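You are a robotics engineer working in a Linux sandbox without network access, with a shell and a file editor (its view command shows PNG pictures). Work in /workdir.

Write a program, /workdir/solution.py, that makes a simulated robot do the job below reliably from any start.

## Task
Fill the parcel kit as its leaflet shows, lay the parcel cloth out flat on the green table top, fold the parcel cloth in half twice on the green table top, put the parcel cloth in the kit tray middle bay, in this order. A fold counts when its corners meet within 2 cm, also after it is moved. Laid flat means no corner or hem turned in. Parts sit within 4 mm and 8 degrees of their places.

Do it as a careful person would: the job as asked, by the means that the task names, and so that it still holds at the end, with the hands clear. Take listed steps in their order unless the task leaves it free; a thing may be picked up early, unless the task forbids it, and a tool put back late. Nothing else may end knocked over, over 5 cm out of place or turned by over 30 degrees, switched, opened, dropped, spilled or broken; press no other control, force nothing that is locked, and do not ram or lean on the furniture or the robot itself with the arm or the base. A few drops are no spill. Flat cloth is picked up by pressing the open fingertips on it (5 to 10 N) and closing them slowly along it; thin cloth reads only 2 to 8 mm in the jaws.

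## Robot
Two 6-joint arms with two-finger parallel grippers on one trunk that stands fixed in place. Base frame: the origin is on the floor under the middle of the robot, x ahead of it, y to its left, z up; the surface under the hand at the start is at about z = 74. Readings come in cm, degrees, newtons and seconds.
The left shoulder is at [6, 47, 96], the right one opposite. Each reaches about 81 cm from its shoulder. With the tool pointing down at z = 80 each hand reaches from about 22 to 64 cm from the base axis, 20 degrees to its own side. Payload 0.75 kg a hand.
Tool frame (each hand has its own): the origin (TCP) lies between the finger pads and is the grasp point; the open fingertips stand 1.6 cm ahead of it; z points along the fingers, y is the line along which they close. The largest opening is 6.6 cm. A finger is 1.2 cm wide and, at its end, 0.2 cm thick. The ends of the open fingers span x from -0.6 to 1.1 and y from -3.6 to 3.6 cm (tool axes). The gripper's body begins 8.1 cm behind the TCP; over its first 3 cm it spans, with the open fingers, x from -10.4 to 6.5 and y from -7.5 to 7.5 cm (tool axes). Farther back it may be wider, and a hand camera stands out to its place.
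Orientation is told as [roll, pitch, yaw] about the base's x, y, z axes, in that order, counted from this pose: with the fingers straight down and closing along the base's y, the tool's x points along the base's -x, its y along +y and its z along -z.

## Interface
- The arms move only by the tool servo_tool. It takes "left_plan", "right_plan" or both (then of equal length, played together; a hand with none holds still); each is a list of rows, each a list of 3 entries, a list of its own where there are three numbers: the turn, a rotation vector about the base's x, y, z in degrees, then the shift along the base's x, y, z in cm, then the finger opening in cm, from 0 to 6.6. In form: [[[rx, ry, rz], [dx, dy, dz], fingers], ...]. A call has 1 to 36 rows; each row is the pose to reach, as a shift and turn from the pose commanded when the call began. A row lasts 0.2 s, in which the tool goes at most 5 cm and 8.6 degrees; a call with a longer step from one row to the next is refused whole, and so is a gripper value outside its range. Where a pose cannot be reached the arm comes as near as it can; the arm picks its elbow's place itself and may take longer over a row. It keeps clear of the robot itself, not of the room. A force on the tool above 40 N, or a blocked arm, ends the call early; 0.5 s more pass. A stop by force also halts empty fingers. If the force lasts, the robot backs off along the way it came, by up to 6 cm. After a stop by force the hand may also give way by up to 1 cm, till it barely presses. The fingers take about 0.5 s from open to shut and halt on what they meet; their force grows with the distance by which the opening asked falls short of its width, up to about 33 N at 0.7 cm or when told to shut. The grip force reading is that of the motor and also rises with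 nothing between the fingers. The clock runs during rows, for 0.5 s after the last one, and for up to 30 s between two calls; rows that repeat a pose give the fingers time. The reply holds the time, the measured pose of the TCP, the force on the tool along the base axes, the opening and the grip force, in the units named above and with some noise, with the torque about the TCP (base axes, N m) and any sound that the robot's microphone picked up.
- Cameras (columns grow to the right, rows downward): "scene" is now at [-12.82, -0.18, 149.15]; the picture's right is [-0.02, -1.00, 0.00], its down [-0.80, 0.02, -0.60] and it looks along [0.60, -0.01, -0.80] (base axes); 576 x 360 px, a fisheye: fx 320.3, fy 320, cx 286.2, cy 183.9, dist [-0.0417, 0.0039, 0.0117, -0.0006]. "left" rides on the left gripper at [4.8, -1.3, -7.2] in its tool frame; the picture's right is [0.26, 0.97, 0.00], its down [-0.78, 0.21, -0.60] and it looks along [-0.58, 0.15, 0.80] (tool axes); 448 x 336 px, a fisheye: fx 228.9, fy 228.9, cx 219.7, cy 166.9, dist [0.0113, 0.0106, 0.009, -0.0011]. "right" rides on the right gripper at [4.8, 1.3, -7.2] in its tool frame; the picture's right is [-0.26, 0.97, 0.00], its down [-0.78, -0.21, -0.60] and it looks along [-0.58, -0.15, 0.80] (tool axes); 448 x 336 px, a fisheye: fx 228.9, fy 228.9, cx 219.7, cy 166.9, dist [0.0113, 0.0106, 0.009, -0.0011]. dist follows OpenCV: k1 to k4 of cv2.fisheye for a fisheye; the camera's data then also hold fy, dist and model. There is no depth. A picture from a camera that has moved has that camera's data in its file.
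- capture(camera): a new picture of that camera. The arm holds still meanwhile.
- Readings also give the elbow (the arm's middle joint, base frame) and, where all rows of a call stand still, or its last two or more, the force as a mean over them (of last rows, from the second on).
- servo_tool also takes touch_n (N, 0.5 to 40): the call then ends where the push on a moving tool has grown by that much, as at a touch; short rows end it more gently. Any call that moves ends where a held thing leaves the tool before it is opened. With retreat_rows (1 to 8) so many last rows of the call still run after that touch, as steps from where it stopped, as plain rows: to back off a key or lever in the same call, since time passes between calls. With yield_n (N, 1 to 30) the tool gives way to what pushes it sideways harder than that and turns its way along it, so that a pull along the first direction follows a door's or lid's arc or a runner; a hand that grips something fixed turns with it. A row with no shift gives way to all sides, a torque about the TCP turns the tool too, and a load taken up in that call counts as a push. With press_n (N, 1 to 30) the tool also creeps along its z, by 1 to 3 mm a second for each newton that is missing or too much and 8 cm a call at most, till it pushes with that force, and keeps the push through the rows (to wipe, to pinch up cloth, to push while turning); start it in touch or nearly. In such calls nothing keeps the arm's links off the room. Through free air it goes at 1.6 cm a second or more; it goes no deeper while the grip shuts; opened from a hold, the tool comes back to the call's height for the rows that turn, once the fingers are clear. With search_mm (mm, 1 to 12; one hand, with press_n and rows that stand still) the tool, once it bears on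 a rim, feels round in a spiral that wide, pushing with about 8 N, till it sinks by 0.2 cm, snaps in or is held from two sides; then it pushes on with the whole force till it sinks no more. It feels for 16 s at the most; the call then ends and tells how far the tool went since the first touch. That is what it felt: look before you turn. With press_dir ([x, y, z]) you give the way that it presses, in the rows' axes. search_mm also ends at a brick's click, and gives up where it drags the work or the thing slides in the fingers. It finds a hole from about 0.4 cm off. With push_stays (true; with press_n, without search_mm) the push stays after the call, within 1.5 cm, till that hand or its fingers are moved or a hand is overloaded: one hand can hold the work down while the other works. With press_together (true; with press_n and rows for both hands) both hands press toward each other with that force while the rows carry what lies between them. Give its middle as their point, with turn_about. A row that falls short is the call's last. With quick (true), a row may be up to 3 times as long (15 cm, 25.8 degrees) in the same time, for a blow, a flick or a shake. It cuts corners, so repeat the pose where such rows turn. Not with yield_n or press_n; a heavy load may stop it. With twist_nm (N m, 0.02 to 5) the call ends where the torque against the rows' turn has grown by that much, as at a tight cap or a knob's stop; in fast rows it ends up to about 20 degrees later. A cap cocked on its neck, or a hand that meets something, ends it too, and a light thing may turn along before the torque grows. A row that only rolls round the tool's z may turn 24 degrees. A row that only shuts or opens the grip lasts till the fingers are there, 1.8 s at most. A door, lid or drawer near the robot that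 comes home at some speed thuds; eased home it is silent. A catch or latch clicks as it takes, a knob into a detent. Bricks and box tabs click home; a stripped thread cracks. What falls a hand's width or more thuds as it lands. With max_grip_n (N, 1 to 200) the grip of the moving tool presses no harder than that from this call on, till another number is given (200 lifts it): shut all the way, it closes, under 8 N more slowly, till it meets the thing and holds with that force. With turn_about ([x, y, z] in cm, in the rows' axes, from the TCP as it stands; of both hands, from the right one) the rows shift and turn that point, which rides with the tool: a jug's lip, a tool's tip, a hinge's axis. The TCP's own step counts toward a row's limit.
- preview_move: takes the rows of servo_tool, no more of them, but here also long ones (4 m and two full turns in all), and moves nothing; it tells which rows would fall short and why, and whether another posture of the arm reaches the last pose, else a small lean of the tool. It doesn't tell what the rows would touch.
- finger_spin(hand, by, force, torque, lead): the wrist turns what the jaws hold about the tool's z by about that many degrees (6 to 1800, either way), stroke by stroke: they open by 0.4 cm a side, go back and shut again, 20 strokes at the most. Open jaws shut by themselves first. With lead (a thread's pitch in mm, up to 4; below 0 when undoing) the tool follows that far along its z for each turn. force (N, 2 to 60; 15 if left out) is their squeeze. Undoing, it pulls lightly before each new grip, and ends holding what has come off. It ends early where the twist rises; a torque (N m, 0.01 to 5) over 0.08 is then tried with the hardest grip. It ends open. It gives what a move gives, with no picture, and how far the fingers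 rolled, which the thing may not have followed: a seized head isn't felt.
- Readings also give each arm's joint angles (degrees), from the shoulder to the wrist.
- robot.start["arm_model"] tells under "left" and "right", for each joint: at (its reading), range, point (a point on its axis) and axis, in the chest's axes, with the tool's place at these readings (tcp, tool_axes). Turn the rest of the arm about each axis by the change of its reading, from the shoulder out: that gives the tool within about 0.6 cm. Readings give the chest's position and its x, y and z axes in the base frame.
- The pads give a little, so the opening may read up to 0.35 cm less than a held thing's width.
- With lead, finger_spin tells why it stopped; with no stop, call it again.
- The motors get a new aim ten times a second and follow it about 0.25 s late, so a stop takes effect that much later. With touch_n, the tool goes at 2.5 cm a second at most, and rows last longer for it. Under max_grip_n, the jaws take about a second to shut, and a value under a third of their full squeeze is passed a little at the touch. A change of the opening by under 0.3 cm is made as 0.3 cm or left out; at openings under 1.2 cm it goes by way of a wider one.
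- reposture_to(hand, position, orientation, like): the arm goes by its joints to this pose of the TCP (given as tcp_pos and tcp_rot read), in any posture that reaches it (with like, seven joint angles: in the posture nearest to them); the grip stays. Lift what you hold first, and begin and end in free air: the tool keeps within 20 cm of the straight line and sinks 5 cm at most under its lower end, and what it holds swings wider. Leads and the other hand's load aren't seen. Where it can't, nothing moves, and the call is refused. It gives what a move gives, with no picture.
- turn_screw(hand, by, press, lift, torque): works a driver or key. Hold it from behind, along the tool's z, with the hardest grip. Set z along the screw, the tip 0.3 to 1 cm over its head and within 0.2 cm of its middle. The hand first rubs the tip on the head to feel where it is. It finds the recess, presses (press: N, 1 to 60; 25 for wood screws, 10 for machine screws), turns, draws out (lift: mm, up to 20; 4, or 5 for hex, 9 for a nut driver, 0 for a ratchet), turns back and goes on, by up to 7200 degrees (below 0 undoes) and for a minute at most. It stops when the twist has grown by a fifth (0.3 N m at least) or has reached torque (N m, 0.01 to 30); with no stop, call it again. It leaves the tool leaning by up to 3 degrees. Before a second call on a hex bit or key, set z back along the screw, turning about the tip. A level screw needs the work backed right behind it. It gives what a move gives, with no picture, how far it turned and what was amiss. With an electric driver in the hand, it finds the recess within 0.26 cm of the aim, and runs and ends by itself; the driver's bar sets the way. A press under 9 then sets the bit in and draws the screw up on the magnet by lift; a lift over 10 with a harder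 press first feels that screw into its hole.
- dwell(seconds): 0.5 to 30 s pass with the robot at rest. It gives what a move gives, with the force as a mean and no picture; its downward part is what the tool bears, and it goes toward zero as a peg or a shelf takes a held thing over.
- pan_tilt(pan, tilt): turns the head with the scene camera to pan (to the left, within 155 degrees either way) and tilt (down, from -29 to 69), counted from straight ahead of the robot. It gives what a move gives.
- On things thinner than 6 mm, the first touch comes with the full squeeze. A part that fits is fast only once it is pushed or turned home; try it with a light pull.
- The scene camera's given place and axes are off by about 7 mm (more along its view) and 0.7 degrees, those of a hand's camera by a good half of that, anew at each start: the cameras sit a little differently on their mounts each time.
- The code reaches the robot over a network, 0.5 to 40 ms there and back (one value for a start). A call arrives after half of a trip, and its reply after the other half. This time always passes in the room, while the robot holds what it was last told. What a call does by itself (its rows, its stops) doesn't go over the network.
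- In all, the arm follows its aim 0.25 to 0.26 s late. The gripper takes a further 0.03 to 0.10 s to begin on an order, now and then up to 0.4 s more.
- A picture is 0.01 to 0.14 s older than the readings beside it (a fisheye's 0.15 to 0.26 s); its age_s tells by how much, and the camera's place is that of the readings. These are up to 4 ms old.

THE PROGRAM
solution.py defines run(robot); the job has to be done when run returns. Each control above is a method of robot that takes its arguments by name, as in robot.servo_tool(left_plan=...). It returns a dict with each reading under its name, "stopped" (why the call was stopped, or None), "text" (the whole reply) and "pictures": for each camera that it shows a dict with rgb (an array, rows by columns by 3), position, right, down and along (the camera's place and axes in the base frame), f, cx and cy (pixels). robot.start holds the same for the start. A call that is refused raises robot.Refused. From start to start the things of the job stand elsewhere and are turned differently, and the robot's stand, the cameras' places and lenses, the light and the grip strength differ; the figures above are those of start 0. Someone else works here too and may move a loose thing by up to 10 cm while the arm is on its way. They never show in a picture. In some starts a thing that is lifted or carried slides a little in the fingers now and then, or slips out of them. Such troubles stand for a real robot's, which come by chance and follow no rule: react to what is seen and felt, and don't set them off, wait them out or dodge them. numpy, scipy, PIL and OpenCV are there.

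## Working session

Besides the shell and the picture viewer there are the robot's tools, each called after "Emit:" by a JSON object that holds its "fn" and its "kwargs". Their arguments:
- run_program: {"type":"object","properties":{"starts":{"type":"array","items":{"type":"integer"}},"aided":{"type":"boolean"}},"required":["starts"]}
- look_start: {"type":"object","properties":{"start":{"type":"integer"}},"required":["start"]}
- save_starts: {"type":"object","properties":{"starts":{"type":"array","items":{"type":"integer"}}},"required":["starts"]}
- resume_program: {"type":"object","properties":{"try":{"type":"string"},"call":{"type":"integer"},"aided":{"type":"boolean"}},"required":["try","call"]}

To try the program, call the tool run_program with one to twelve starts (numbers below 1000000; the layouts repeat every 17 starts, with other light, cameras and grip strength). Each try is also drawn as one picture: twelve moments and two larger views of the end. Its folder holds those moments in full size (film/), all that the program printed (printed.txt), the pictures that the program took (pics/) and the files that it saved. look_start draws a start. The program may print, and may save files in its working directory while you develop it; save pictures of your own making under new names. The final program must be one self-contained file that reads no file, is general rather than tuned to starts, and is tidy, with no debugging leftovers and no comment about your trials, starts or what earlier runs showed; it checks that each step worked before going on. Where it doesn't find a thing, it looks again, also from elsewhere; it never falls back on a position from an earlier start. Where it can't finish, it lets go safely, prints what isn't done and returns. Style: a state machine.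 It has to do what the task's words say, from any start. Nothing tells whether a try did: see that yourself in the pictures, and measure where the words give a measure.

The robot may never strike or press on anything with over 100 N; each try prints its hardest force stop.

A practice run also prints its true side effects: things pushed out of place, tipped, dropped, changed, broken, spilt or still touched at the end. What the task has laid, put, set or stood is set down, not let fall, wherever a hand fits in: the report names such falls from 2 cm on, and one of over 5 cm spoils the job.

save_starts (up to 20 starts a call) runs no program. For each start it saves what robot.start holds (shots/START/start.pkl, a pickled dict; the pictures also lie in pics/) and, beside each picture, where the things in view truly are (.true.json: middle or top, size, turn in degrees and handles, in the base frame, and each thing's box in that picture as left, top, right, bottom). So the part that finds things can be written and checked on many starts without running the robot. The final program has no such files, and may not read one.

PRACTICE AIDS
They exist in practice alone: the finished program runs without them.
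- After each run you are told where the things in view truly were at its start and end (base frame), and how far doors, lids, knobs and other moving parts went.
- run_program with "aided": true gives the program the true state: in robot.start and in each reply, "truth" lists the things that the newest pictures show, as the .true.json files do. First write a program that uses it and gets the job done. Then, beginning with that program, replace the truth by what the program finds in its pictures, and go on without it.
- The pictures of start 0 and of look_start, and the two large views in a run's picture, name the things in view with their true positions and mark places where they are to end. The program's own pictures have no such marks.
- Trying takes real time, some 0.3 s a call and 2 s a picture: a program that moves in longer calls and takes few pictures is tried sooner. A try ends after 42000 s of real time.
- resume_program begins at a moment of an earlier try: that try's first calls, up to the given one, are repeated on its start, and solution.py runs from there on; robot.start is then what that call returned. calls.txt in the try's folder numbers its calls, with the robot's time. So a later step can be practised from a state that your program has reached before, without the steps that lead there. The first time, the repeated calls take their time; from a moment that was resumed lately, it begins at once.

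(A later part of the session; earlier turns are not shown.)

```bash
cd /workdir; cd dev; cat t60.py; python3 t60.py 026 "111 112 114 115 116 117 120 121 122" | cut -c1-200
```

```text
# fold / stow history: t60.py RUN "starts" [names]
import sys,re,numpy as np
np.set_printoptions(suppress=True,linewidth=200,precision=1)
def rows(run,s):
    out=[]
    for l in open(f'/workdir/runs/{run}_start{s}/log.txt'):
        m=re.match(r'\[(\d+) \d+\] XP (\S+(?: fold| slide)?) spread (\S+) \(3d (\S+)\) rel (.*?) mean \[(.*?)\]',l)
        if m:
            C=np.array([float(x) for x in re.findall(r'-?\d+\.\d+',m[5])]).reshape(4,3); C[:,:2]+=[float(x) for x in m[6].split()]
            out.append((m[2],int(m[1]),C))
        elif ' lifted ' in l: out.append(('lift',0,' '.join(l.split()[3:])))
    return out
if __name__=='__main__':
  for s in sys.argv[2].split():
    R=rows(sys.argv[1],s); print('==',s); k0=next((i for i,r in enumerate(R) if r[0]=='f-taken'),1)-1
    for name,n,C in R[k0:]:
        if name=='lift': print('     lift',C); continue
        if len(sys.argv)>3 and name not in sys.argv[3].split(','): continue
        d=lambda i,j:C[i]-C[j]; far=np.linalg.norm(C[:,None]-C,axis=-1); H=np.linalg.norm(C[:,None,:2]-C[:,:2],axis=-1)
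        if far.max()>12:
            P=[(0,1),(3,2)] if far[0,1]<far[0,3] else [(0,3),(1,2)]
            print('  %4d %-12s'%(n,name),*['c%d-c%d %s'%(j,i,d(j,i)) for i,j in P])
        else:
            o=np.argsort(C[:,2]); print('  %4d %-12s %.1f/%.1f'%(n,name,H.max(),far.max()),*['c%d %s'%(k,C[k]-np.r_[C[0,:2],0]) for k in range(4)])
== 111
     lift 0 ((left 4.50 0.25) (right 4.50 0.20))
   464 f-taken      c1-c0 [24.4 -2.   0. ] c2-c3 [24.6 -2.6  0. ]
   466 f-hanging    c1-c0 [-0.7 -1.7  1.1] c2-c3 [ 0.1 -1.7 -0.3]
   467 f-grazed     c1-c0 [-0.2 -1.3  1. ] c2-c3 [ 0.4 -1.8  0. ]
   468 f-landed     c1-c0 [ 2.1 -1.3  0.4] c2-c3 [ 0.6 -2.1 -0.4]
   470 f-released   c1-c0 [ 2.1 -1.5  0.5] c2-c3 [ 0.7 -2.2 -0.3]
   474 looked       c1-c0 [ 2.1 -1.5  0.5] c2-c3 [ 0.7 -2.2 -0.3]
   479 before       c1-c0 [ 2.1 -1.5  0.5] c2-c3 [ 0.7 -2.2 -0.3]
     lift 0 ((left 4.70 0.30) (right 4.70 0.30))
   489 taken        c1-c0 [ 2.2 -1.3  0.4] c2-c3 [-0.5 -0.2 -0.7]
   491 drawn        c1-c0 [ 2.2 -1.3  0.4] c2-c3 [-0.5 -0.5 -0.4]
   493 aim          5.9/8.1 c0 [0.  0.  0.1] c1 [ 2.2 -1.2  0.5] c2 [ 1.2 -5.8  5.4] c3 [ 1.8 -5.5  5.8]
   497 folded       3.0/3.8 c0 [0.  0.  0.1] c1 [ 2.3 -1.4  0.3] c2 [ 1.4 -2.7  2.4] c3 [ 1.5 -1.8  1.2]
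   504 wiped        3.0/3.9 c0 [0.  0.  0.1] c1 [ 2.2 -1.4  0.3] c2 [ 1.3 -2.7  2.6] c3 [ 1.4 -1.8  1.3]
   509 wiped        2.6/2.7 c0 [0.  0.  0.1] c1 [ 2.3 -1.3  0.3] c2 [ 1.  -0.1  1.7] c3 [ 1.9 -1.8  0.8]
   513 looked       2.6/2.7 c0 [0.  0.  0.1] c1 [ 2.3 -1.3  0.3] c2 [ 1.  -0.1  1.7] c3 [ 1.9 -1.8  0.8]
   516 before slide 2.6/2.7 c0 [0.  0.  0.1] c1 [ 2.3 -1.3  0.3] c2 [ 1.  -0.1  1.7] c3 [ 1.9 -1.8  0.8]
   527 slid         2.7/2.7 c0 [0.  0.  0.1] c1 [-1.5 -2.2  0.3] c2 [-0.2 -0.9  1.8] c3 [-1.9 -1.7  0.8]
== 112
     lift 0 ((left 4.50 0.22) (right 4.50 0.23))
   491 f-taken      c1-c0 [24.8 -0.9 -0.1] c2-c3 [25.9  0.9  0. ]
   493 f-hanging    c1-c0 [ 0.6 -1.8  1.2] c2-c3 [ 0.4 -0.1  0. ]
   494 f-grazed     c1-c0 [ 2.9 -1.   0.9] c2-c3 [ 0.  -0.2 -0.1]
   495 f-landed     c1-c0 [ 2.4 -1.1 -0.4] c2-c3 [ 0.8  0.2 -0.7]
   497 f-released   c1-c0 [ 2.4 -1.1 -0.3] c2-c3 [ 0.8  0.2 -0.6]
   501 looked       c1-c0 [ 2.4 -1.1 -0.3] c2-c3 [ 0.8  0.2 -0.6]
   506 before       c1-c0 [ 2.4 -1.1 -0.3] c2-c3 [ 0.8  0.2 -0.6]
     lift 0 ((left 4.70 0.88) (right 4.70 0.22))
     lift 1 ((left 4.20 1.05))
     lift 2 ((left 3.70 0.24))
   544 taken        c1-c0 [ 2.5 -0.9 -0.4] c2-c3 [ 1.2 -2.5 -1.3]
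   546 drawn        c1-c0 [ 2.5 -0.9 -0.4] c2-c3 [13.  -1.7 -7.7]
   548 aim          c1-c0 [ 2.6 -0.9 -0.4] c2-c3 [11.3 -8.1 -3.4]
   552 folded       c3-c0 [1.9 1.3 1.3] c2-c1 [ 9.  -9.9  0.3]
   559 wiped        c1-c0 [ 2.6 -0.7 -0.2] c2-c3 [10.7 -9.4 -1.3]
   564 wiped        c1-c0 [ 2.6 -0.7 -0.1] c2-c3 [ 10.9 -10.   -0.9]
== 114
     lift 0 ((left 4.50 0.22) (right 4.50 0.24))
   437 f-taken      c1-c0 [25.8 -1.3 -0.2] c2-c3 [25.7 -1.   0. ]
   439 f-hanging    c1-c0 [ 0.6 -1.6  0. ] c2-c3 [ 0.9 -0.5  0.2]
   440 f-grazed     c1-c0 [ 1.1 -1.4  0.5] c2-c3 [ 1.5 -0.2  0. ]
   441 f-landed     c1-c0 [ 0.7 -0.3 -0.3] c2-c3 [ 1.2 -0.2  0. ]
   443 f-released   c1-c0 [ 0.6 -0.3 -0.3] c2-c3 [ 1.4 -0.3  0. ]
   447 looked       c1-c0 [ 0.6 -0.3 -0.3] c2-c3 [ 1.4 -0.3  0. ]
   452 before       c1-c0 [ 0.6 -0.3 -0.3] c2-c3 [ 1.4 -0.3  0. ]
     lift 0 ((left 4.70 0.36) (right 4.70 0.22))
   462 taken        c1-c0 [ 0.7 -0.2 -0.3] c2-c3 [ 1.3  0.5 -0.8]
   464 drawn        c1-c0 [ 0.7 -0.2 -0.3] c2-c3 [ 1.3 -0.3 -0.8]
   466 aim          5.7/8.2 c0 [0.  0.  0.7] c1 [ 0.6 -0.3  0.4] c2 [ 1.9 -5.4  5.9] c3 [ 0.7 -5.5  6.7]
   470 folded       2.9/3.1 c0 [0.  0.  0.6] c1 [ 0.6 -0.3  0.3] c2 [ 1.6 -2.3  2. ] c3 [0.3 0.3 1.9]
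   476 wiped        2.9/3.1 c0 [0.  0.  0.6] c1 [ 0.6 -0.3  0.3] c2 [ 1.5 -2.3  2. ] c3 [0.3 0.3 1.9]
   481 wiped        1.9/1.9 c0 [0.  0.  0.6] c1 [ 0.6 -0.3  0.3] c2 [ 1.3 -0.8  1.5] c3 [0.1 0.7 1.4]
   486 looked       1.9/1.9 c0 [0.  0.  0.6] c1 [ 0.6 -0.3  0.3] c2 [ 1.3 -0.8  1.5] c3 [0.1 0.7 1.4]
   489 before slide 1.9/1.9 c0 [0.  0.  0.6] c1 [ 0.6 -0.3  0.3] c2 [ 1.3 -0.8  1.5] c3 [0.1 0.7 1.4]
   501 slid         1.8/1.8 c0 [0.  0.  0.6] c1 [-0.3 -0.6  0.3] c2 [-0.8 -1.3  1.4] c3 [ 0.6 -0.2  1.4]
   507 looked       1.8/1.8 c0 [0.  0.  0.6] c1 [-0.3 -0.6  0.3] c2 [-0.8 -1.3  1.4] c3 [ 0.6 -0.2  1.4]
   510 s-before     1.8/1.8 c0 [0.  0.  0.6] c1 [-0.3 -0.6  0.3] c2 [-0.8 -1.3  1.4] c3 [ 0.6 -0.2  1.4]
     lift 0 ((right 5.00 0.76))
   520 s-taken      1.8/1.8 c0 [0.  0.  0.6] c1 [-0.3 -0.5  0.3] c2 [-0.8 -1.2  1.5] c3 [ 0.7 -0.2  1.5]
   522 s-raised     1.9/1.9 c0 [0.  0.  0.6] c1 [-0.3 -0.6  0.4] c2 [-1.3 -1.   1.4] c3 [ 0.4 -0.1  1.5]
   524 s-half       1.6/3.0 c0 [0.  0.  0.5] c1 [-0.5 -0.5  0.3] c2 [-0.9 -0.4  3.3] c3 [0.6 0.1 1.2]
   526 s-landed     2.6/2.7 c0 [0.  0.  1.2] c1 [ 0.5 -0.7  1.3] c2 [-2.1 -0.4  1.8] c3 [-0.1  0.   1.9]
   528 s-opened     2.6/2.7 c0 [0.  0.  1.2] c1 [ 0.5 -0.7  1.3] c2 [-2.1 -0.5  1.8] c3 [-0.1  0.   1.9]
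   530 stowed       2.6/2.7 c0 [0.  0.  1.2] c1 [ 0.5 -0.7  1.3] c2 [-2.1 -0.5  1.8] c3 [-0.1  0.   1.9]
== 115
     lift 0 ((left 4.50 0.21) (right 4.50 0.21))
   411 f-taken      c1-c0 [25.3 -0.1 -0.3] c2-c3 [25.8  0.   0. ]
   413 f-hanging    c1-c0 [1.4 0.1 0. ] c2-c3 [ 1.1  0.1 -0.2]
   414 f-grazed     c1-c0 [ 1.2 -0.1  0. ] c2-c3 [ 0.7 -0.1 -0.4]
   415 f-landed     c1-c0 [ 0.6  0.  -0.3] c2-c3 [ 0.1  0.  -0.9]
   417 f-released   c1-c0 [ 0.6  0.  -0.2] c2-c3 [ 0.2  0.  -0.9]
   421 looked       c1-c0 [ 0.6  0.  -0.2] c2-c3 [ 0.2  0.  -0.9]
   426 before       c1-c0 [ 0.6  0.  -0.2] c2-c3 [ 0.2  0.  -0.9]
     lift 0 ((left 4.70 0.75) (right 4.70 1.09))
     lift 1 ((left 4.20 0.26))
     lift 2 ((left 4.50 0.39))
   464 taken        c1-c0 [0.9 0.3 0. ] c2-c3 [-0.8  0.1  0.1]
   466 drawn        c1-c0 [0.9 0.4 0. ] c2-c3 [-0.6  0.2 -0.3]
   468 aim          5.7/7.5 c0 [0.  0.  0.3] c1 [0.9 0.3 0.3] c2 [ 1.4 -5.   5.2] c3 [ 2.1 -5.3  5.2]
   472 folded       2.2/3.3 c0 [0.  0.  0.1] c1 [1.  0.5 0.1] c2 [0.9 0.2 1.7] c3 [1.8 1.3 2.5]
   479 wiped        2.1/3.2 c0 [0.  0.  0.1] c1 [0.9 0.5 0.1] c2 [0.8 0.2 1.7] c3 [1.6 1.3 2.5]
   484 wiped        2.5/2.9 c0 [0.  0.  0.1] c1 [0.9 0.4 0.1] c2 [0.6 1.2 1.3] c3 [1.3 2.1 1.7]
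== 116
     lift 0 ((left 4.50 0.23) (right 4.50 0.20))
   379 f-taken      c1-c0 [24.2 -0.4 -0.1] c2-c3 [26.  -0.5  0. ]
   381 f-hanging    c1-c0 [ 5.3 -0.9 -1.5] c2-c3 [ 1.3 -0.4  0. ]
   382 f-grazed     c1-c0 [ 2.3 -0.8  0. ] c2-c3 [ 0.7 -0.5  0. ]
   383 f-landed     c1-c0 [-0.1 -0.2 -0.3] c2-c3 [ 0.9 -0.2  0. ]
   385 f-released   c1-c0 [ 0.  -0.2 -0.3] c2-c3 [ 0.9 -0.2  0. ]
   389 looked       c1-c0 [ 0.  -0.2 -0.3] c2-c3 [ 0.9 -0.2  0. ]
   393 before       c1-c0 [ 0.  -0.2 -0.3] c2-c3 [ 0.9 -0.2  0. ]
     lift 0 ((left 4.70 0.49) (right 4.70 0.81))
   403 taken        c1-c0 [ 0.  -0.2 -0.3] c2-c3 [ 0.5  0.6 -0.1]
   405 drawn        c1-c0 [ 0.  -0.1 -0.3] c2-c3 [ 0.7  0.2 -0.5]
   407 aim          6.4/8.3 c0 [0.  0.  0.4] c1 [ 0.  -0.1  0.1] c2 [ 0.7 -5.9  5. ] c3 [ 0.1 -6.4  5.5]
   411 folded       2.1/2.8 c0 [0.  0.  0.4] c1 [-0.1 -0.2  0.1] c2 [ 0.7 -2.   2.1] c3 [0.3 0.1 1.7]
   418 wiped        1.5/2.2 c0 [0.  0.  0.4] c1 [ 0.  -0.2  0.1] c2 [ 0.8 -1.   2. ] c3 [0.4 0.4 1.3]
   423 wiped        0.9/1.6 c0 [0.  0.  0.4] c1 [-0.1 -0.1  0.1] c2 [ 0.7 -0.2  1.5] c3 [0.3 0.6 1.1]
   427 looked       0.9/1.6 c0 [0.  0.  0.4] c1 [-0.1 -0.1  0.1] c2 [ 0.7 -0.2  1.5] c3 [0.3 0.6 1.1]
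   431 before slide 0.9/1.6 c0 [0.  0.  0.4] c1 [-0.1 -0.1  0.1] c2 [ 0.7 -0.2  1.5] c3 [0.3 0.6 1.1]
   441 slid         0.9/1.7 c0 [0.  0.  0.4] c1 [-0.1  0.2  0.1] c2 [-0.2 -0.7  1.5] c3 [ 0.6 -0.3  1.1]
   444 looked       0.9/1.7 c0 [0.  0.  0.4] c1 [-0.1  0.2  0.1] c2 [-0.2 -0.7  1.5] c3 [ 0.6 -0.3  1.1]
   447 s-before     0.9/1.7 c0 [0.  0.  0.4] c1 [-0.1  0.2  0.1] c2 [-0.2 -0.7  1.5] c3 [ 0.6 -0.3  1.1]
     lift 0 ((right 5.75 0.38))
     lift 1 ((right 6.05 0.31))
     lift 2 ((right 6.35 0.22))
   488 s-taken      3.9/3.9 c0 [0.  0.  0.4] c1 [-0.1  0.1  0.1] c2 [-3.2  0.5  1.5] c3 [ 0.5 -0.6  1.1]
   490 s-raised     4.6/4.6 c0 [0.  0.  0.4] c1 [-0.1  0.1  0.1] c2 [-4.   0.4  1.6] c3 [ 0.5 -0.6  1.1]
   492 s-half       3.8/4.9 c0 [0.  0.  0.3] c1 [0.  0.1 0.1] c2 [-3.   0.6  3.5] c3 [ 0.6 -0.7  0.5]
   494 s-landed     2.6/2.8 c0 [0.  0.  3.3] c1 [0.3 0.3 3.2] c2 [-2.2  0.9  2. ] c3 [-1.3 -0.7  3.9]
   496 s-opened     2.5/2.8 c0 [0.  0.  3.3] c1 [0.3 0.3 3.2] c2 [-2.1  0.9  1.9] c3 [-1.3 -0.7  3.9]
   498 stowed       2.5/2.8 c0 [0.  0.  3.3] c1 [0.3 0.3 3.2] c2 [-2.1  0.9  1.9] c3 [-1.3 -0.7  3.9]
== 117
     lift 0 ((left 4.50 0.21) (right 4.50 0.21))
   432 f-taken      c1-c0 [23.9 -1.9 -0.3] c2-c3 [26.  -1.8  0.5]
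   434 f-hanging    c1-c0 [ 1.8 -1.  -1.7] c2-c3 [ 1.6 -1.1 -0.1]
   435 f-grazed     c1-c0 [-0.7 -0.4 -0.2] c2-c3 [ 1.6 -1.2  0. ]
   436 f-landed     c1-c0 [-1.2 -0.8  0.1] c2-c3 [ 0.5 -0.7 -0.4]
   438 f-released   c1-c0 [-1.1 -0.8  0.3] c2-c3 [ 0.6 -0.7 -0.4]
   442 looked       c1-c0 [-1.1 -0.8  0.3] c2-c3 [ 0.6 -0.7 -0.4]
   447 before       c1-c0 [-1.1 -0.8  0.3] c2-c3 [ 0.6 -0.7 -0.4]
     lift 0 ((left 4.70 0.80) (right 4.70 0.21))
     lift 1 ((left 4.20 0.32))
   473 taken        c1-c0 [-0.9 -0.5  0.1] c2-c3 [ 1.6  0.1 -0.3]
   475 drawn        c1-c0 [-0.7 -0.6  0.1] c2-c3 [ 1.5 -0.3  0. ]
   477 aim          6.4/8.1 c0 [0.  0.  0.6] c1 [-0.7 -0.7  0.7] c2 [ 3.5 -5.3  5.7] c3 [ 2.  -5.2  6. ]
   481 folded       5.2/5.2 c0 [0.  0.  0.7] c1 [-0.8 -0.7  0.5] c2 [ 3.1 -4.2  0.6] c3 [ 2.4 -3.1  2.1]
   488 wiped        7.8/7.9 c0 [0.  0.  0.2] c1 [-0.9 -0.7  0.3] c2 [ 3.4 -4.   0.6] c3 [1.5 3.6 1.6]
   493 wiped        4.7/4.9 c0 [0.  0.  0.2] c1 [-0.8 -0.6  0.3] c2 [1.5 3.4 1.5] c3 [1.4 3.6 1.6]
   498 looked       4.7/4.9 c0 [0.  0.  0.2] c1 [-0.8 -0.6  0.3] c2 [1.5 3.4 1.5] c3 [1.4 3.6 1.6]
   502 before slide 4.7/4.9 c0 [0.  0.  0.2] c1 [-0.8 -0.6  0.3] c2 [1.5 3.4 1.5] c3 [1.4 3.6 1.6]
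   512 slid         4.7/4.9 c0 [0.  0.  0.2] c1 [-0.5  0.9  0.3] c2 [ 3.2 -1.9  1.5] c3 [ 3.4 -1.8  1.6]
   518 looked       4.7/4.9 c0 [0.  0.  0.2] c1 [-0.5  0.9  0.3] c2 [ 3.2 -1.9  1.5] c3 [ 3.4 -1.8  1.6]
   521 s-before     4.7/4.9 c0 [0.  0.  0.2] c1 [-0.5  0.9  0.3] c2 [ 3.2 -1.9  1.5] c3 [ 3.4 -1.8  1.6]
     lift 0 ((right 5.00 0.73))
   531 s-taken      4.9/5.0 c0 [0.  0.  0.2] c1 [-0.6  0.9  0.3] c2 [ 3.2 -1.7  1.6] c3 [ 3.5 -1.7  1.6]
   533 s-raised     5.0/5.2 c0 [0.  0.  0.2] c1 [-0.8  0.7  0.2] c2 [ 3.7 -1.   1.6] c3 [ 3.9 -1.   1.6]
   535 s-half       5.9/5.9 c0 [0.  0.  1.1] c1 [0.1 0.2 0.9] c2 [ 5.7 -0.7  1.8] c3 [ 5.8 -0.8  1.5]
   537 s-landed     4.2/4.3 c0 [0.  0.  0.7] c1 [0.2 0.2 0.5] c2 [ 3.3 -0.3  2.2] c3 [ 4.1 -0.8  1.9]
   539 s-opened     4.2/4.3 c0 [0.  0.  0.7] c1 [0.2 0.2 0.5] c2 [ 3.4 -0.3  2. ] c3 [ 4.1 -0.8  1.9]
   541 stowed       4.2/4.3 c0 [0.  0.  0.7] c1 [0.2 0.2 0.5] c2 [ 3.4 -0.3  2. ] c3 [ 4.1 -0.8  1.9]
== 120
     lift 0 ((left 4.50 0.22) (right 4.50 0.22))
   415 f-taken      c1-c0 [24.3 -0.6 -0.2] c2-c3 [26.1  1.   0. ]
   417 f-hanging    c1-c0 [ 1.1 -1.6  1.3] c2-c3 [0.8 0.2 0. ]
   418 f-grazed     c1-c0 [ 2.7 -0.8  0.9] c2-c3 [1.3 0.6 0. ]
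   419 f-landed     c1-c0 [ 2.5 -1.  -0.7] c2-c3 [ 0.8  0.4 -0.1]
   421 f-released   c1-c0 [ 2.5 -0.9 -0.6] c2-c3 [ 0.9  0.4 -0.1]
   425 looked       c1-c0 [ 2.5 -0.9 -0.6] c2-c3 [ 0.9  0.4 -0.1]
   430 before       c1-c0 [ 2.5 -0.9 -0.6] c2-c3 [ 0.9  0.4 -0.1]
     lift 0 ((left 4.70 0.37) (right 4.70 0.67))
   440 taken        c1-c0 [ 2.6 -0.9 -0.7] c2-c3 [ 0.6  0.5 -1. ]
   442 drawn        c1-c0 [ 2.6 -0.7 -0.6] c2-c3 [ 0.1 -0.7 -1.2]
   444 aim          4.5/7.1 c0 [0. 0. 1.] c1 [ 2.6 -0.6  0.4] c2 [ 1.9 -4.1  5.3] c3 [ 1.4 -4.1  6.5]
   448 folded       3.2/3.4 c0 [0.  0.  0.6] c1 [ 2.6 -0.6  0.3] c2 [ 1.8 -0.2  1.7] c3 [1.5 2.4 1.5]
   454 wiped        3.3/3.5 c0 [0.  0.  0.6] c1 [ 2.7 -0.6  0.3] c2 [ 1.8 -0.3  1.6] c3 [1.5 2.5 1.5]
   459 wiped        3.5/3.7 c0 [0.  0.  0.6] c1 [ 2.6 -0.6  0.3] c2 [1.6 0.8 1.3] c3 [1.4 2.7 1.3]
   464 looked       3.5/3.7 c0 [0.  0.  0.6] c1 [ 2.6 -0.6  0.3] c2 [1.6 0.8 1.3] c3 [1.4 2.7 1.3]
   467 before slide 3.5/3.7 c0 [0.  0.  0.6] c1 [ 2.6 -0.6  0.3] c2 [1.6 0.8 1.3] c3 [1.4 2.7 1.3]
   479 slid         3.4/3.5 c0 [0.  0.  0.6] c1 [-0.9 -2.5  0.3] c2 [ 0.6 -1.7  1.3] c3 [ 2.4 -1.8  1.3]
   485 looked       3.4/3.5 c0 [0.  0.  0.6] c1 [-0.9 -2.5  0.3] c2 [ 0.6 -1.7  1.3] c3 [ 2.4 -1.8  1.3]
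   488 s-before     3.4/3.5 c0 [0.  0.  0.6] c1 [-0.9 -2.5  0.3] c2 [ 0.6 -1.7  1.3] c3 [ 2.4 -1.8  1.3]
     lift 0 ((right 5.00 0.33))
     lift 1 ((right 5.30 0.37))
     lift 2 ((right 5.60 0.37))
   528 s-taken      2.6/3.1 c0 [0.  0.  0.6] c1 [-0.6 -2.5  0.3] c2 [ 0.  -1.3  1.3] c3 [ 1.8 -1.5  2. ]
   530 s-raised     2.6/3.1 c0 [0.  0.  0.6] c1 [-0.4 -2.6  0.3] c2 [ 0.2 -1.3  1.3] c3 [ 1.9 -1.4  2. ]
   532 s-half       2.4/2.9 c0 [0.  0.  4.1] c1 [-0.4 -2.4  3.1] c2 [-0.4 -1.1  4.4] c3 [ 0.8 -1.4  5.5]
   534 s-landed     2.5/2.9 c0 [0.  0.  1.1] c1 [-1.  -2.3  0.7] c2 [-0.5 -1.1  1.7] c3 [ 1.  -1.5  2.6]
   536 s-opened     2.4/2.8 c0 [0.  0.  1.1] c1 [-0.8 -2.3  0.7] c2 [-0.4 -1.1  1.7] c3 [ 1.2 -1.5  2.5]
   538 stowed       2.4/2.8 c0 [0.  0.  1.1] c1 [-0.8 -2.3  0.7] c2 [-0.4 -1.1  1.7] c3 [ 1.2 -1.5  2.5]
== 121
     lift 0 ((left 4.50 0.24) (right 4.50 0.21))
   364 f-taken      c1-c0 [23.9  0.   0. ] c2-c3 [26.   0.  -0.2]
   366 f-hanging    c1-c0 [ 2.1 -0.1 -2. ] c2-c3 [ 0.5 -0.3  0. ]
   367 f-grazed     c1-c0 [-1.   0.3 -0.2] c2-c3 [ 0.4 -0.4 -0.1]
   368 f-landed     c1-c0 [-1.3 -0.2 -0.1] c2-c3 [ 0.5 -0.3 -0.4]
   370 f-released   c1-c0 [-1.4 -0.2 -0.1] c2-c3 [ 0.5 -0.3 -0.4]
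   374 looked       c1-c0 [-1.4 -0.2 -0.1] c2-c3 [ 0.5 -0.3 -0.4]
   379 before       c1-c0 [-1.4 -0.2 -0.1] c2-c3 [ 0.5 -0.3 -0.4]
     lift 0 ((left 4.70 0.51) (right 4.70 0.90))
   389 taken        c1-c0 [-1.3 -0.3 -0.1] c2-c3 [ 0.4  0.8 -0.5]
   391 drawn        c1-c0 [-1.3 -0.3 -0.1] c2-c3 [ 0.1  0.  -1.3]
   393 aim          6.1/8.5 c0 [0.  0.  0.3] c1 [-1.2 -0.3  0.1] c2 [ 0.  -5.6  5.3] c3 [-0.4 -6.1  6.2]
   397 folded       2.2/2.7 c0 [0.  0.  0.3] c1 [-1.3 -0.3  0.1] c2 [-0.4 -1.8  2.1] c3 [-0.8  0.4  1.4]
   403 wiped        2.0/2.6 c0 [0.  0.  0.3] c1 [-1.3 -0.4  0.1] c2 [-0.4 -1.8  2.1] c3 [-0.8  0.2  1.5]
   408 wiped        1.2/1.6 c0 [0.  0.  0.3] c1 [-1.2 -0.3  0.1] c2 [-0.4 -0.4  1.5] c3 [-0.8  0.6  0.9]
   413 looked       1.2/1.6 c0 [0.  0.  0.3] c1 [-1.2 -0.3  0.1] c2 [-0.4 -0.4  1.5] c3 [-0.8  0.6  0.9]
   416 before slide 1.2/1.6 c0 [0.  0.  0.3] c1 [-1.2 -0.3  0.1] c2 [-0.4 -0.4  1.5] c3 [-0.8  0.6  0.9]
   427 slid         1.4/1.6 c0 [0.  0.  0.3] c1 [-0.4  1.3  0.1] c2 [-0.5  0.5  1.5] c3 [0.5 0.9 0.9]
   433 looked       1.4/1.6 c0 [0.  0.  0.3] c1 [-0.4  1.3  0.1] c2 [-0.5  0.5  1.5] c3 [0.5 0.9 0.9]
   436 s-before     1.4/1.6 c0 [0.  0.  0.3] c1 [-0.4  1.3  0.1] c2 [-0.5  0.5  1.5] c3 [0.5 0.9 0.9]
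     lift 0 ((right 5.75 0.63))
   446 s-taken      1.4/1.6 c0 [0.  0.  0.3] c1 [-0.4  1.3  0.1] c2 [-0.7  0.5  1.5] c3 [0.4 0.9 0.9]
   448 s-raised     1.4/1.6 c0 [0.  0.  0.3] c1 [-0.5  1.3  0.1] c2 [-0.9  0.6  1.5] c3 [0.2 0.9 0.9]
   450 s-half       1.0/2.9 c0 [0.  0.  0.5] c1 [0.5 0.9 0.1] c2 [-0.1  0.7  2.9] c3 [0.5 0.8 1. ]
   452 s-landed     2.2/2.6 c0 [0.  0.  0.7] c1 [0.7 0.6 0.5] c2 [-1.5  0.8  1.8] c3 [-0.1  0.6  1.5]
   454 s-opened     2.2/2.6 c0 [0.  0.  0.7] c1 [0.7 0.6 0.5] c2 [-1.5  0.8  1.9] c3 [-0.1  0.6  1.5]
   456 stowed       2.2/2.6 c0 [0.  0.  0.7] c1 [0.7 0.6 0.5] c2 [-1.5  0.8  1.9] c3 [-0.1  0.6  1.5]
== 122
     lift 0 ((left 4.50 0.22) (right 4.50 0.20))
   393 f-taken      c1-c0 [23.5  0.1 -0.3] c2-c3 [26.  -0.2 -0.2]
   395 f-hanging    c1-c0 [ 2.2 -0.5 -2. ] c2-c3 [ 0.4 -0.5  0.1]
   396 f-grazed     c1-c0 [-1.2 -0.5 -0.4] c2-c3 [ 0.6 -0.4 -0.2]
   397 f-landed     c1-c0 [-1.6 -0.5 -0.7] c2-c3 [ 0.7 -0.6 -0.3]
   399 f-released   c1-c0 [-1.6 -0.4 -0.6] c2-c3 [ 0.7 -0.6 -0.3]
   403 looked       c1-c0 [-1.6 -0.4 -0.6] c2-c3 [ 0.7 -0.6 -0.3]
   408 before       c1-c0 [-1.6 -0.4 -0.6] c2-c3 [ 0.7 -0.6 -0.3]
     lift 0 ((left 4.70 0.73) (right 4.70 0.92))
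     lift 1 ((left 4.20 0.36))
   432 taken        c1-c0 [-1.3 -0.2 -0.6] c2-c3 [-0.4  0.1 -0.7]
   434 drawn        c1-c0 [-1.3 -0.1 -0.6] c2-c3 [-0.3 -0.4 -0.7]
   436 aim          4.5/7.3 c0 [0.  0.  0.8] c1 [-1.3 -0.3  0.2] c2 [-0.2 -4.5  5.3] c3 [ 0.3 -4.4  6. ]
   440 folded       1.4/2.2 c0 [0.  0.  0.3] c1 [-1.3 -0.4  0.2] c2 [-0.4 -0.9  2.2] c3 [-0.2  0.1  1.9]
   447 wiped        1.4/2.2 c0 [0.  0.  0.3] c1 [-1.3 -0.4  0.2] c2 [-0.4 -0.8  2.2] c3 [-0.2  0.1  2. ]
   452 wiped        1.5/1.9 c0 [0.  0.  0.3] c1 [-1.3 -0.2  0.2] c2 [-0.7  0.7  1.5] c3 [-0.7  1.2  1.4]
   456 looked       1.5/1.9 c0 [0.  0.  0.3] c1 [-1.3 -0.2  0.2] c2 [-0.7  0.7  1.5] c3 [-0.7  1.2  1.4]
   459 before slide 1.5/1.9 c0 [0.  0.  0.3] c1 [-1.3 -0.2  0.2] c2 [-0.7  0.7  1.5] c3 [-0.7  1.2  1.4]
   469 slid         1.5/1.9 c0 [0.  0.  0.3] c1 [-0.2  1.3  0.2] c2 [0.7 0.7 1.5] c3 [1.1 0.5 1.4]
   475 looked       1.5/1.9 c0 [0.  0.  0.3] c1 [-0.2  1.3  0.2] c2 [0.7 0.7 1.5] c3 [1.1 0.5 1.4]
   478 s-before     1.5/1.9 c0 [0.  0.  0.3] c1 [-0.2  1.3  0.2] c2 [0.7 0.7 1.5] c3 [1.1 0.5 1.4]
     lift 0 ((right 5.75 0.73))
   488 s-taken      1.5/1.9 c0 [0.  0.  0.3] c1 [-0.3  1.3  0.2] c2 [0.1 0.7 1.5] c3 [1.  0.5 1.4]
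   490 s-raised     1.4/1.8 c0 [0.  0.  0.3] c1 [-0.4  1.3  0.2] c2 [-0.4  0.8  1.5] c3 [0.7 0.6 1.5]
   492 s-half       1.9/2.3 c0 [0.  0.  0.2] c1 [-0.3  1.2  0.1] c2 [-0.9  1.5  1.7] c3 [0.7 0.4 1. ]
   494 s-landed     2.2/2.3 c0 [0.  0.  1.4] c1 [0.1 0.9 1.1] c2 [-1.7  1.4  2. ] c3 [-0.4  0.1  2.7]
   496 s-opened     2.2/2.3 c0 [0.  0.  1.4] c1 [0.  0.9 1.1] c2 [-1.7  1.4  2. ] c3 [-0.4  0.1  2.7]
   498 stowed       2.2/2.3 c0 [0.  0.  1.4] c1 [0.  0.9 1.1] c2 [-1.7  1.4  2. ] c3 [-0.4  0.1  2.7]
```

```bash
cd /workdir/runs; for s in 111 112 114 115 116 117 119 120 121 122; do echo "== $s"; grep -E "TRUE (look|before fold)|STATE (pull|spread|fold|draw|fetch)" 026_start$s/log.txt | sed -E 's/\(\(.*\)\) //; s/ CHECKPOINT.*//' | awk '/STATE fold over/{exit} {printf "%s", ($3=="STATE") ? " ->" $4 "\n" : sprintf("%s open %s top %s d01 %s d32 %s d03 %s d12 %s |", $1,$(NF-12),$(NF-10),$(NF-8),$(NF-6),$(NF-4),$(NF-2))}' | cut -c1-150; echo; done; sed -n 150,175p ../dev/dbg.py; cat ../src/e_outline.py | sed -n 95,160p
```

```text
== 111
[313 open 0.28 top 79.60 d01 12.5 d32 19.8 d03 16.3 d12 13.3 | ->draw
[328 open 0.68 top 77.60 d01 14.6 d32 29.5 d03 34.6 d12 33.6 | ->pull
[341 open 0.72 top 77.10 d01 21.3 d32 29.3 d03 38.4 d12 33.4 | ->pull
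[354 open 0.89 top 76.30 d01 27.1 d32 29.3 d03 39.9 d12 33.9 | ->pull
[367 open 0.91 top 76.20 d01 27.8 d32 29.2 d03 39.6 d12 38.6 | ->pull
[380 open 0.95 top 74.80 d01 27.8 d32 29.4 d03 40.5 d12 39.1 | ->pull
[393 open 0.94 top 75.90 d01 27.3 d32 29.5 d03 40.4 d12 39.7 | ->pull
[406 open 0.96 top 74.80 d01 27.7 d32 29.3 d03 40.9 d12 39.3 | ->spread
[429 open 0.96 top 75.50 d01 27.1 d32 29.0 d03 38.4 d12 39.6 | ->pull
[442 open 0.92 top 75.40 d01 27.7 d32 28.5 d03 37.0 d12 39.1 | ->pull
[455 open 0.98 top 75.50 d01 27.8 d32 28.8 d03 38.7 d12 40.0 | ->fold
[458 open 0.98 top 75.50 d01 27.8 d32 28.8 d03 38.7 d12 40.0 |[474 open 0.50 top 76.30 d01 2.6 d32 2.3 d03 39.5 d12 40.2 |

== 112
[332 open 0.34 top 78.90 d01 12.9 d32 24.0 d03 19.6 d12 16.2 | ->draw
[347 open 0.62 top 78.40 d01 14.2 d32 29.5 d03 34.3 d12 31.1 | ->pull
[360 open 0.72 top 77.20 d01 20.2 d32 29.0 d03 40.0 d12 33.4 | ->pull
[373 open 0.90 top 76.10 d01 27.9 d32 29.1 d03 40.0 d12 34.5 | ->pull
[386 open 0.94 top 75.80 d01 27.2 d32 29.0 d03 41.0 d12 37.9 | ->pull
[399 open 0.95 top 75.10 d01 27.6 d32 29.2 d03 40.5 d12 37.8 | ->pull
[415 open 0.95 top 75.80 d01 27.4 d32 29.3 d03 40.8 d12 38.4 | ->spread
[438 open 0.98 top 75.30 d01 28.7 d32 29.3 d03 40.0 d12 39.4 | ->pull
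[454 open 0.99 top 75.00 d01 28.3 d32 29.6 d03 41.0 d12 39.6 | ->pull
[467 open 0.96 top 75.50 d01 27.9 d32 29.5 d03 40.8 d12 39.5 | ->pull
[483 open 0.97 top 74.90 d01 28.0 d32 29.4 d03 40.7 d12 39.7 | ->fold
[486 open 0.97 top 74.90 d01 28.0 d32 29.4 d03 40.7 d12 39.7 |[501 open 0.51 top 75.80 d01 2.7 d32 1.0 d03 41.3 d12 40.0 |

== 114
[345 open 0.33 top 79.10 d01 12.2 d32 23.3 d03 20.3 d12 15.4 | ->draw
[361 open 0.67 top 78.00 d01 13.8 d32 29.5 d03 35.5 d12 34.0 | ->pull
[375 open 0.66 top 77.10 d01 16.9 d32 29.2 d03 39.0 d12 34.4 | ->pull
[388 open 0.87 top 76.60 d01 27.6 d32 29.4 d03 37.9 d12 34.0 | ->pull
[401 open 0.91 top 76.20 d01 27.7 d32 29.1 d03 39.6 d12 38.3 | ->pull
[415 open 0.97 top 75.10 d01 28.2 d32 29.4 d03 40.9 d12 38.6 | ->pull
[428 open 0.95 top 75.90 d01 29.0 d32 29.3 d03 40.3 d12 40.8 | ->fold
[431 open 0.95 top 75.90 d01 29.0 d32 29.3 d03 40.3 d12 40.8 |[447 open 0.52 top 75.80 d01 0.7 d32 1.4 d03 41.5 d12 41.5 |

== 115
[298 open 0.32 top 79.40 d01 12.5 d32 16.8 d03 19.6 d12 14.1 | ->draw
[313 open 0.64 top 77.90 d01 15.5 d32 28.9 d03 34.4 d12 28.8 | ->pull
[326 open 0.74 top 76.60 d01 17.7 d32 28.4 d03 33.3 d12 33.6 | ->pull
[339 open 0.78 top 76.90 d01 20.4 d32 28.7 d03 32.4 d12 34.1 | ->pull
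[352 open 0.83 top 76.40 d01 21.3 d32 29.2 d03 32.5 d12 37.6 | ->pull
[365 open 0.85 top 76.70 d01 21.7 d32 29.1 d03 32.0 d12 35.8 | ->pull
[378 open 0.79 top 76.60 d01 21.6 d32 29.0 d03 32.1 d12 40.2 | ->spread
[403 open 0.95 top 75.30 d01 28.3 d32 28.7 d03 41.0 d12 40.0 | ->fold
[406 open 0.95 top 75.30 d01 28.3 d32 28.7 d03 41.0 d12 40.0 |[421 open 0.50 top 75.70 d01 0.6 d32 0.9 d03 41.3 d12 41.3 |

== 116
[304 open 0.32 top 79.20 d01 13.0 d32 25.3 d03 17.7 d12 14.1 | ->draw
[319 open 0.62 top 78.40 d01 12.7 d32 29.6 d03 32.4 d12 35.5 | ->pull
[332 open 0.66 top 76.60 d01 14.2 d32 29.5 d03 34.0 d12 39.6 | ->pull
[345 open 0.90 top 76.80 d01 28.3 d32 29.5 d03 37.2 d12 41.2 | ->pull
[358 open 0.95 top 75.70 d01 29.1 d32 29.6 d03 40.7 d12 41.5 | ->pull
[371 open 0.99 top 74.50 d01 29.5 d32 29.5 d03 41.3 d12 41.4 | ->fold
[374 open 0.99 top 74.50 d01 29.5 d32 29.5 d03 41.3 d12 41.4 |[389 open 0.50 top 76.20 d01 0.4 d32 0.9 d03 41.4 d12 41.4 |

== 117
[320 open 0.26 top 79.20 d01 14.0 d32 13.4 d03 14.3 d12 15.8 | ->draw
[335 open 0.68 top 77.30 d01 13.8 d32 22.6 d03 28.4 d12 40.3 | ->pull
[348 open 0.63 top 77.10 d01 15.4 d32 23.0 d03 29.0 d12 40.0 | ->pull
[361 open 0.85 top 76.70 d01 28.5 d32 23.8 d03 27.9 d12 40.6 | ->pull
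[374 open 0.88 top 76.50 d01 29.0 d32 24.2 d03 31.4 d12 41.3 | ->pull
[387 open 0.90 top 75.90 d01 28.9 d32 22.8 d03 33.6 d12 38.9 | ->pull
[400 open 0.85 top 76.80 d01 28.8 d32 23.4 d03 34.8 d12 38.0 | ->spread
[424 open 0.98 top 75.10 d01 28.2 d32 29.1 d03 41.5 d12 40.9 | ->fold
[427 open 0.98 top 75.10 d01 28.2 d32 29.1 d03 41.5 d12 40.9 |[442 open 0.50 top 75.70 d01 1.4 d32 1.0 d03 41.5 d12 41.4 |

== 119
[350 open 0.33 top 79.10 d01 11.7 d32 21.7 d03 24.9 d12 17.5 | ->draw
[365 open 0.59 top 78.50 d01 21.4 d32 29.6 d03 37.3 d12 21.1 | ->pull
[381 open 0.83 top 76.30 d01 23.2 d32 28.7 d03 41.0 d12 34.8 | ->pull
[395 open 0.90 top 76.30 d01 28.1 d32 29.3 d03 39.4 d12 34.3 | ->pull
[411 open 0.92 top 76.30 d01 28.1 d32 29.2 d03 39.2 d12 38.4 | ->pull
[425 open 0.96 top 75.40 d01 28.5 d32 29.3 d03 40.2 d12 38.2 | ->pull
 ->spread
[456 open 0.93 top 76.60 d01 25.5 d32 29.6 d03 41.3 d12 37.5 | ->pull
[474 open 0.94 top 75.20 d01 28.0 d32 29.3 d03 39.7 d12 37.3 | ->pull
[490 open 0.97 top 75.50 d01 28.9 d32 29.6 d03 40.9 d12 39.0 | ->pull

== 120
[340 open 0.29 top 79.20 d01 13.2 d32 22.4 d03 13.9 d12 14.4 | ->draw
[355 open 0.68 top 77.60 d01 16.1 d32 29.7 d03 34.4 d12 35.0 | ->pull
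[368 open 0.72 top 77.00 d01 18.2 d32 29.5 d03 39.2 d12 35.2 | ->pull
[381 open 0.90 top 76.80 d01 26.0 d32 29.3 d03 37.5 d12 34.7 | ->pull
[394 open 0.96 top 75.40 d01 27.4 d32 29.2 d03 40.5 d12 39.9 | ->pull
[407 open 0.97 top 74.80 d01 27.9 d32 29.4 d03 41.0 d12 40.0 | ->fold
[410 open 0.97 top 74.80 d01 27.9 d32 29.4 d03 41.0 d12 40.0 |[425 open 0.50 top 75.70 d01 2.8 d32 1.0 d03 41.4 d12 40.1 |

== 121
[315 open 0.31 top 79.40 d01 15.2 d32 19.0 d03 18.7 d12 16.0 | ->draw
[330 open 0.67 top 78.10 d01 16.4 d32 29.6 d03 34.5 d12 35.1 | ->pull
[343 open 0.81 top 76.70 d01 20.0 d32 29.3 d03 38.3 d12 39.7 | ->pull
[356 open 0.99 top 74.70 d01 29.4 d32 29.4 d03 41.2 d12 41.5 | ->fold
[359 open 0.99 top 74.70 d01 29.4 d32 29.4 d03 41.2 d12 41.5 |[374 open 0.51 top 75.80 d01 1.4 d32 0.7 d03 41.6 d12 41.6 |

== 122
[315 open 0.35 top 80.60 d01 14.2 d32 26.8 d03 23.6 d12 14.9 | ->draw
[333 open 0.66 top 77.90 d01 16.0 d32 29.1 d03 37.3 d12 33.1 | ->pull
[346 open 0.79 top 77.00 d01 23.0 d32 28.9 d03 40.1 d12 34.1 | ->pull
[359 open 0.89 top 76.10 d01 26.0 d32 29.3 d03 40.4 d12 36.4 | ->pull
[372 open 0.93 top 75.80 d01 28.5 d32 29.2 d03 40.4 d12 41.0 | ->pull
[385 open 1.00 top 74.60 d01 29.7 d32 29.4 d03 41.5 d12 41.7 | ->fold
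[388 open 1.00 top 74.60 d01 29.7 d32 29.4 d03 41.5 d12 41.7 |[403 open 0.52 top 75.70 d01 1.8 d32 1.0 d03 41.3 d12 41.5 |

    if c.folds:
        log('XP verdict',c.folds,fault); quick(c,'looked')
        return None if V.get('go on') else fault
    e=errors(C); worst=np.linalg.norm(e,axis=1).max()
    log('XP verdict',0,fault,'| worst %.1f'%worst,e.round(1).tolist(),'z',(C[:,2]-74).round(1).tolist(),'open',tc()['lies_open'],c.remedies)
    if not fault and worst>1.5 and V.get('veto',0)>0: V['veto']-=1; return 'VETO'
    return fault

    def border(self, a, b, shares, reach):
        """How far the border lies to the right of the line from a to b, at these shares of it; nan where unseen."""
        steps = np.linspace(-reach, reach, 81)
        points = (a + shares[:, None] * (b - a))[:, None] + steps[:, None] * np.cross(unit(b - a), Z)
        values = self.at(self.values, points)
        inside = np.minimum.accumulate(np.maximum.accumulate(values[:, ::-1], 1)[:, ::-1], 1)
        known = (self.at(self.seen, points) > 0).all(1) & (inside[:, 0] > 0.9) & (inside[:, -1] < 0.1)
        return np.where(known, reach * (2 * inside.mean(1) - 1), np.nan)

    def between(self, a, b):
        """The share of the rim that lies between two points on it, the shorter way round."""
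        share = abs(norm(self.rim - a[:2]).argmin() - norm(self.rim - b[:2]).argmin()) / len(self.rim)
        return min(share, 1 - share)

    def quad(self):
        """The corners, anticlockwise, at which the outline's four straight sides meet."""
        corners = on_table(cv2.boxPoints(cv2.minAreaRect(np.float32(self.rim))))
        corners = corners[np.argsort(heading(corners - corners.mean(0)))]
        shares = np.linspace(0.12, 0.88, 30)
        for reach in (2.0, 0.8):
            lines = []
            for a, b in zip(corners, np.roll(corners, -1, 0)):
                ends = straight(shares, self.border(a, b, shares, reach))
                a, b = np.array([a, b]) + np.nan_to_num(ends)[:, None] * np.cross(unit(b - a), Z)
                lines.append(np.cross([*a[:2], 1], [*b[:2], 1]))
            meets = np.cross(np.roll(lines, 1, 0), lines)
            corners = on_table(meets[:, :2] / meets[:, 2:])
        return corners

    def chamfers(self, quad):
        """How much is missing of each of these corners, along its diagonal."""
        return ((on_table(self.rim)[:, None] - quad) * bisectors(quad)).sum(-1).min(0)

    def fault(self, size, over, under, bow, chamfer=np.inf):
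        """What keeps the outline from being a rectangle of this size, within these margins; None if nothing."""
        quad, rim = self.quad(), self.rim[self.sure]
        sides, chamfers = norm(np.roll(quad, -1, 0) - quad), self.chamfers(quad)
        misses = sides - np.tile(sorted(size, reverse=bool(sides[0] > sides[1])), 2)
        depths = np.array([cv2.pointPolygonTest(np.float32(quad[:, :2]), point, True) for point in rim.tolist()])
        clear = (norm(rim[:, None] - quad[:, :2]) > np.clip(2 * chamfers, 4, 12)).all(1)
        log('shape', sides, 'area', self.area / np.prod(size), 'depths', depths.min(initial=0), depths[clear].max(initial=0), 'chamfers', chamfers, 'sure', self.sure.mean())  # DBG
        if not -under <= misses.min() <= misses.max() <= over:
            return f"it measures {sides[::2].mean():.1f} by {sides[1::2].mean():.1f} cm"
        if max(-depths.min(initial=0), depths[clear].max(initial=0)) > bow:
            return "a side is not straight"
        return "a corner is turned in" if chamfers.max() > chamfer else None


def bisectors(quad):
    """The directions that lead inward from its corners."""
    return unit(unit(np.roll(quad, 1, 0) - quad) + unit(np.roll(quad, -1, 0) - quad))


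def straight(shares, values):
    """The values at shares 0 and 1 of a straight line through the known values, outliers left aside."""
    known = np.isfinite(values)
    if known.sum() < 4:
        return np.full(2, np.nan)
    factors, values = np.stack([1 - shares, shares], -1)[known], values[known]
    ends = np.full(2, np.median(values))
    for scale in (0.6, 0.3, 0.2, 0.2):
        weights = 1 / (1 + ((values - factors @ ends) / scale) ** 2)
        ends = np.linalg.solve(factors.T * weights @ factors + 0.02 * np.array([[1, -1], [-1, 1]]), factors.T @ (weights * values))
    return ends
```

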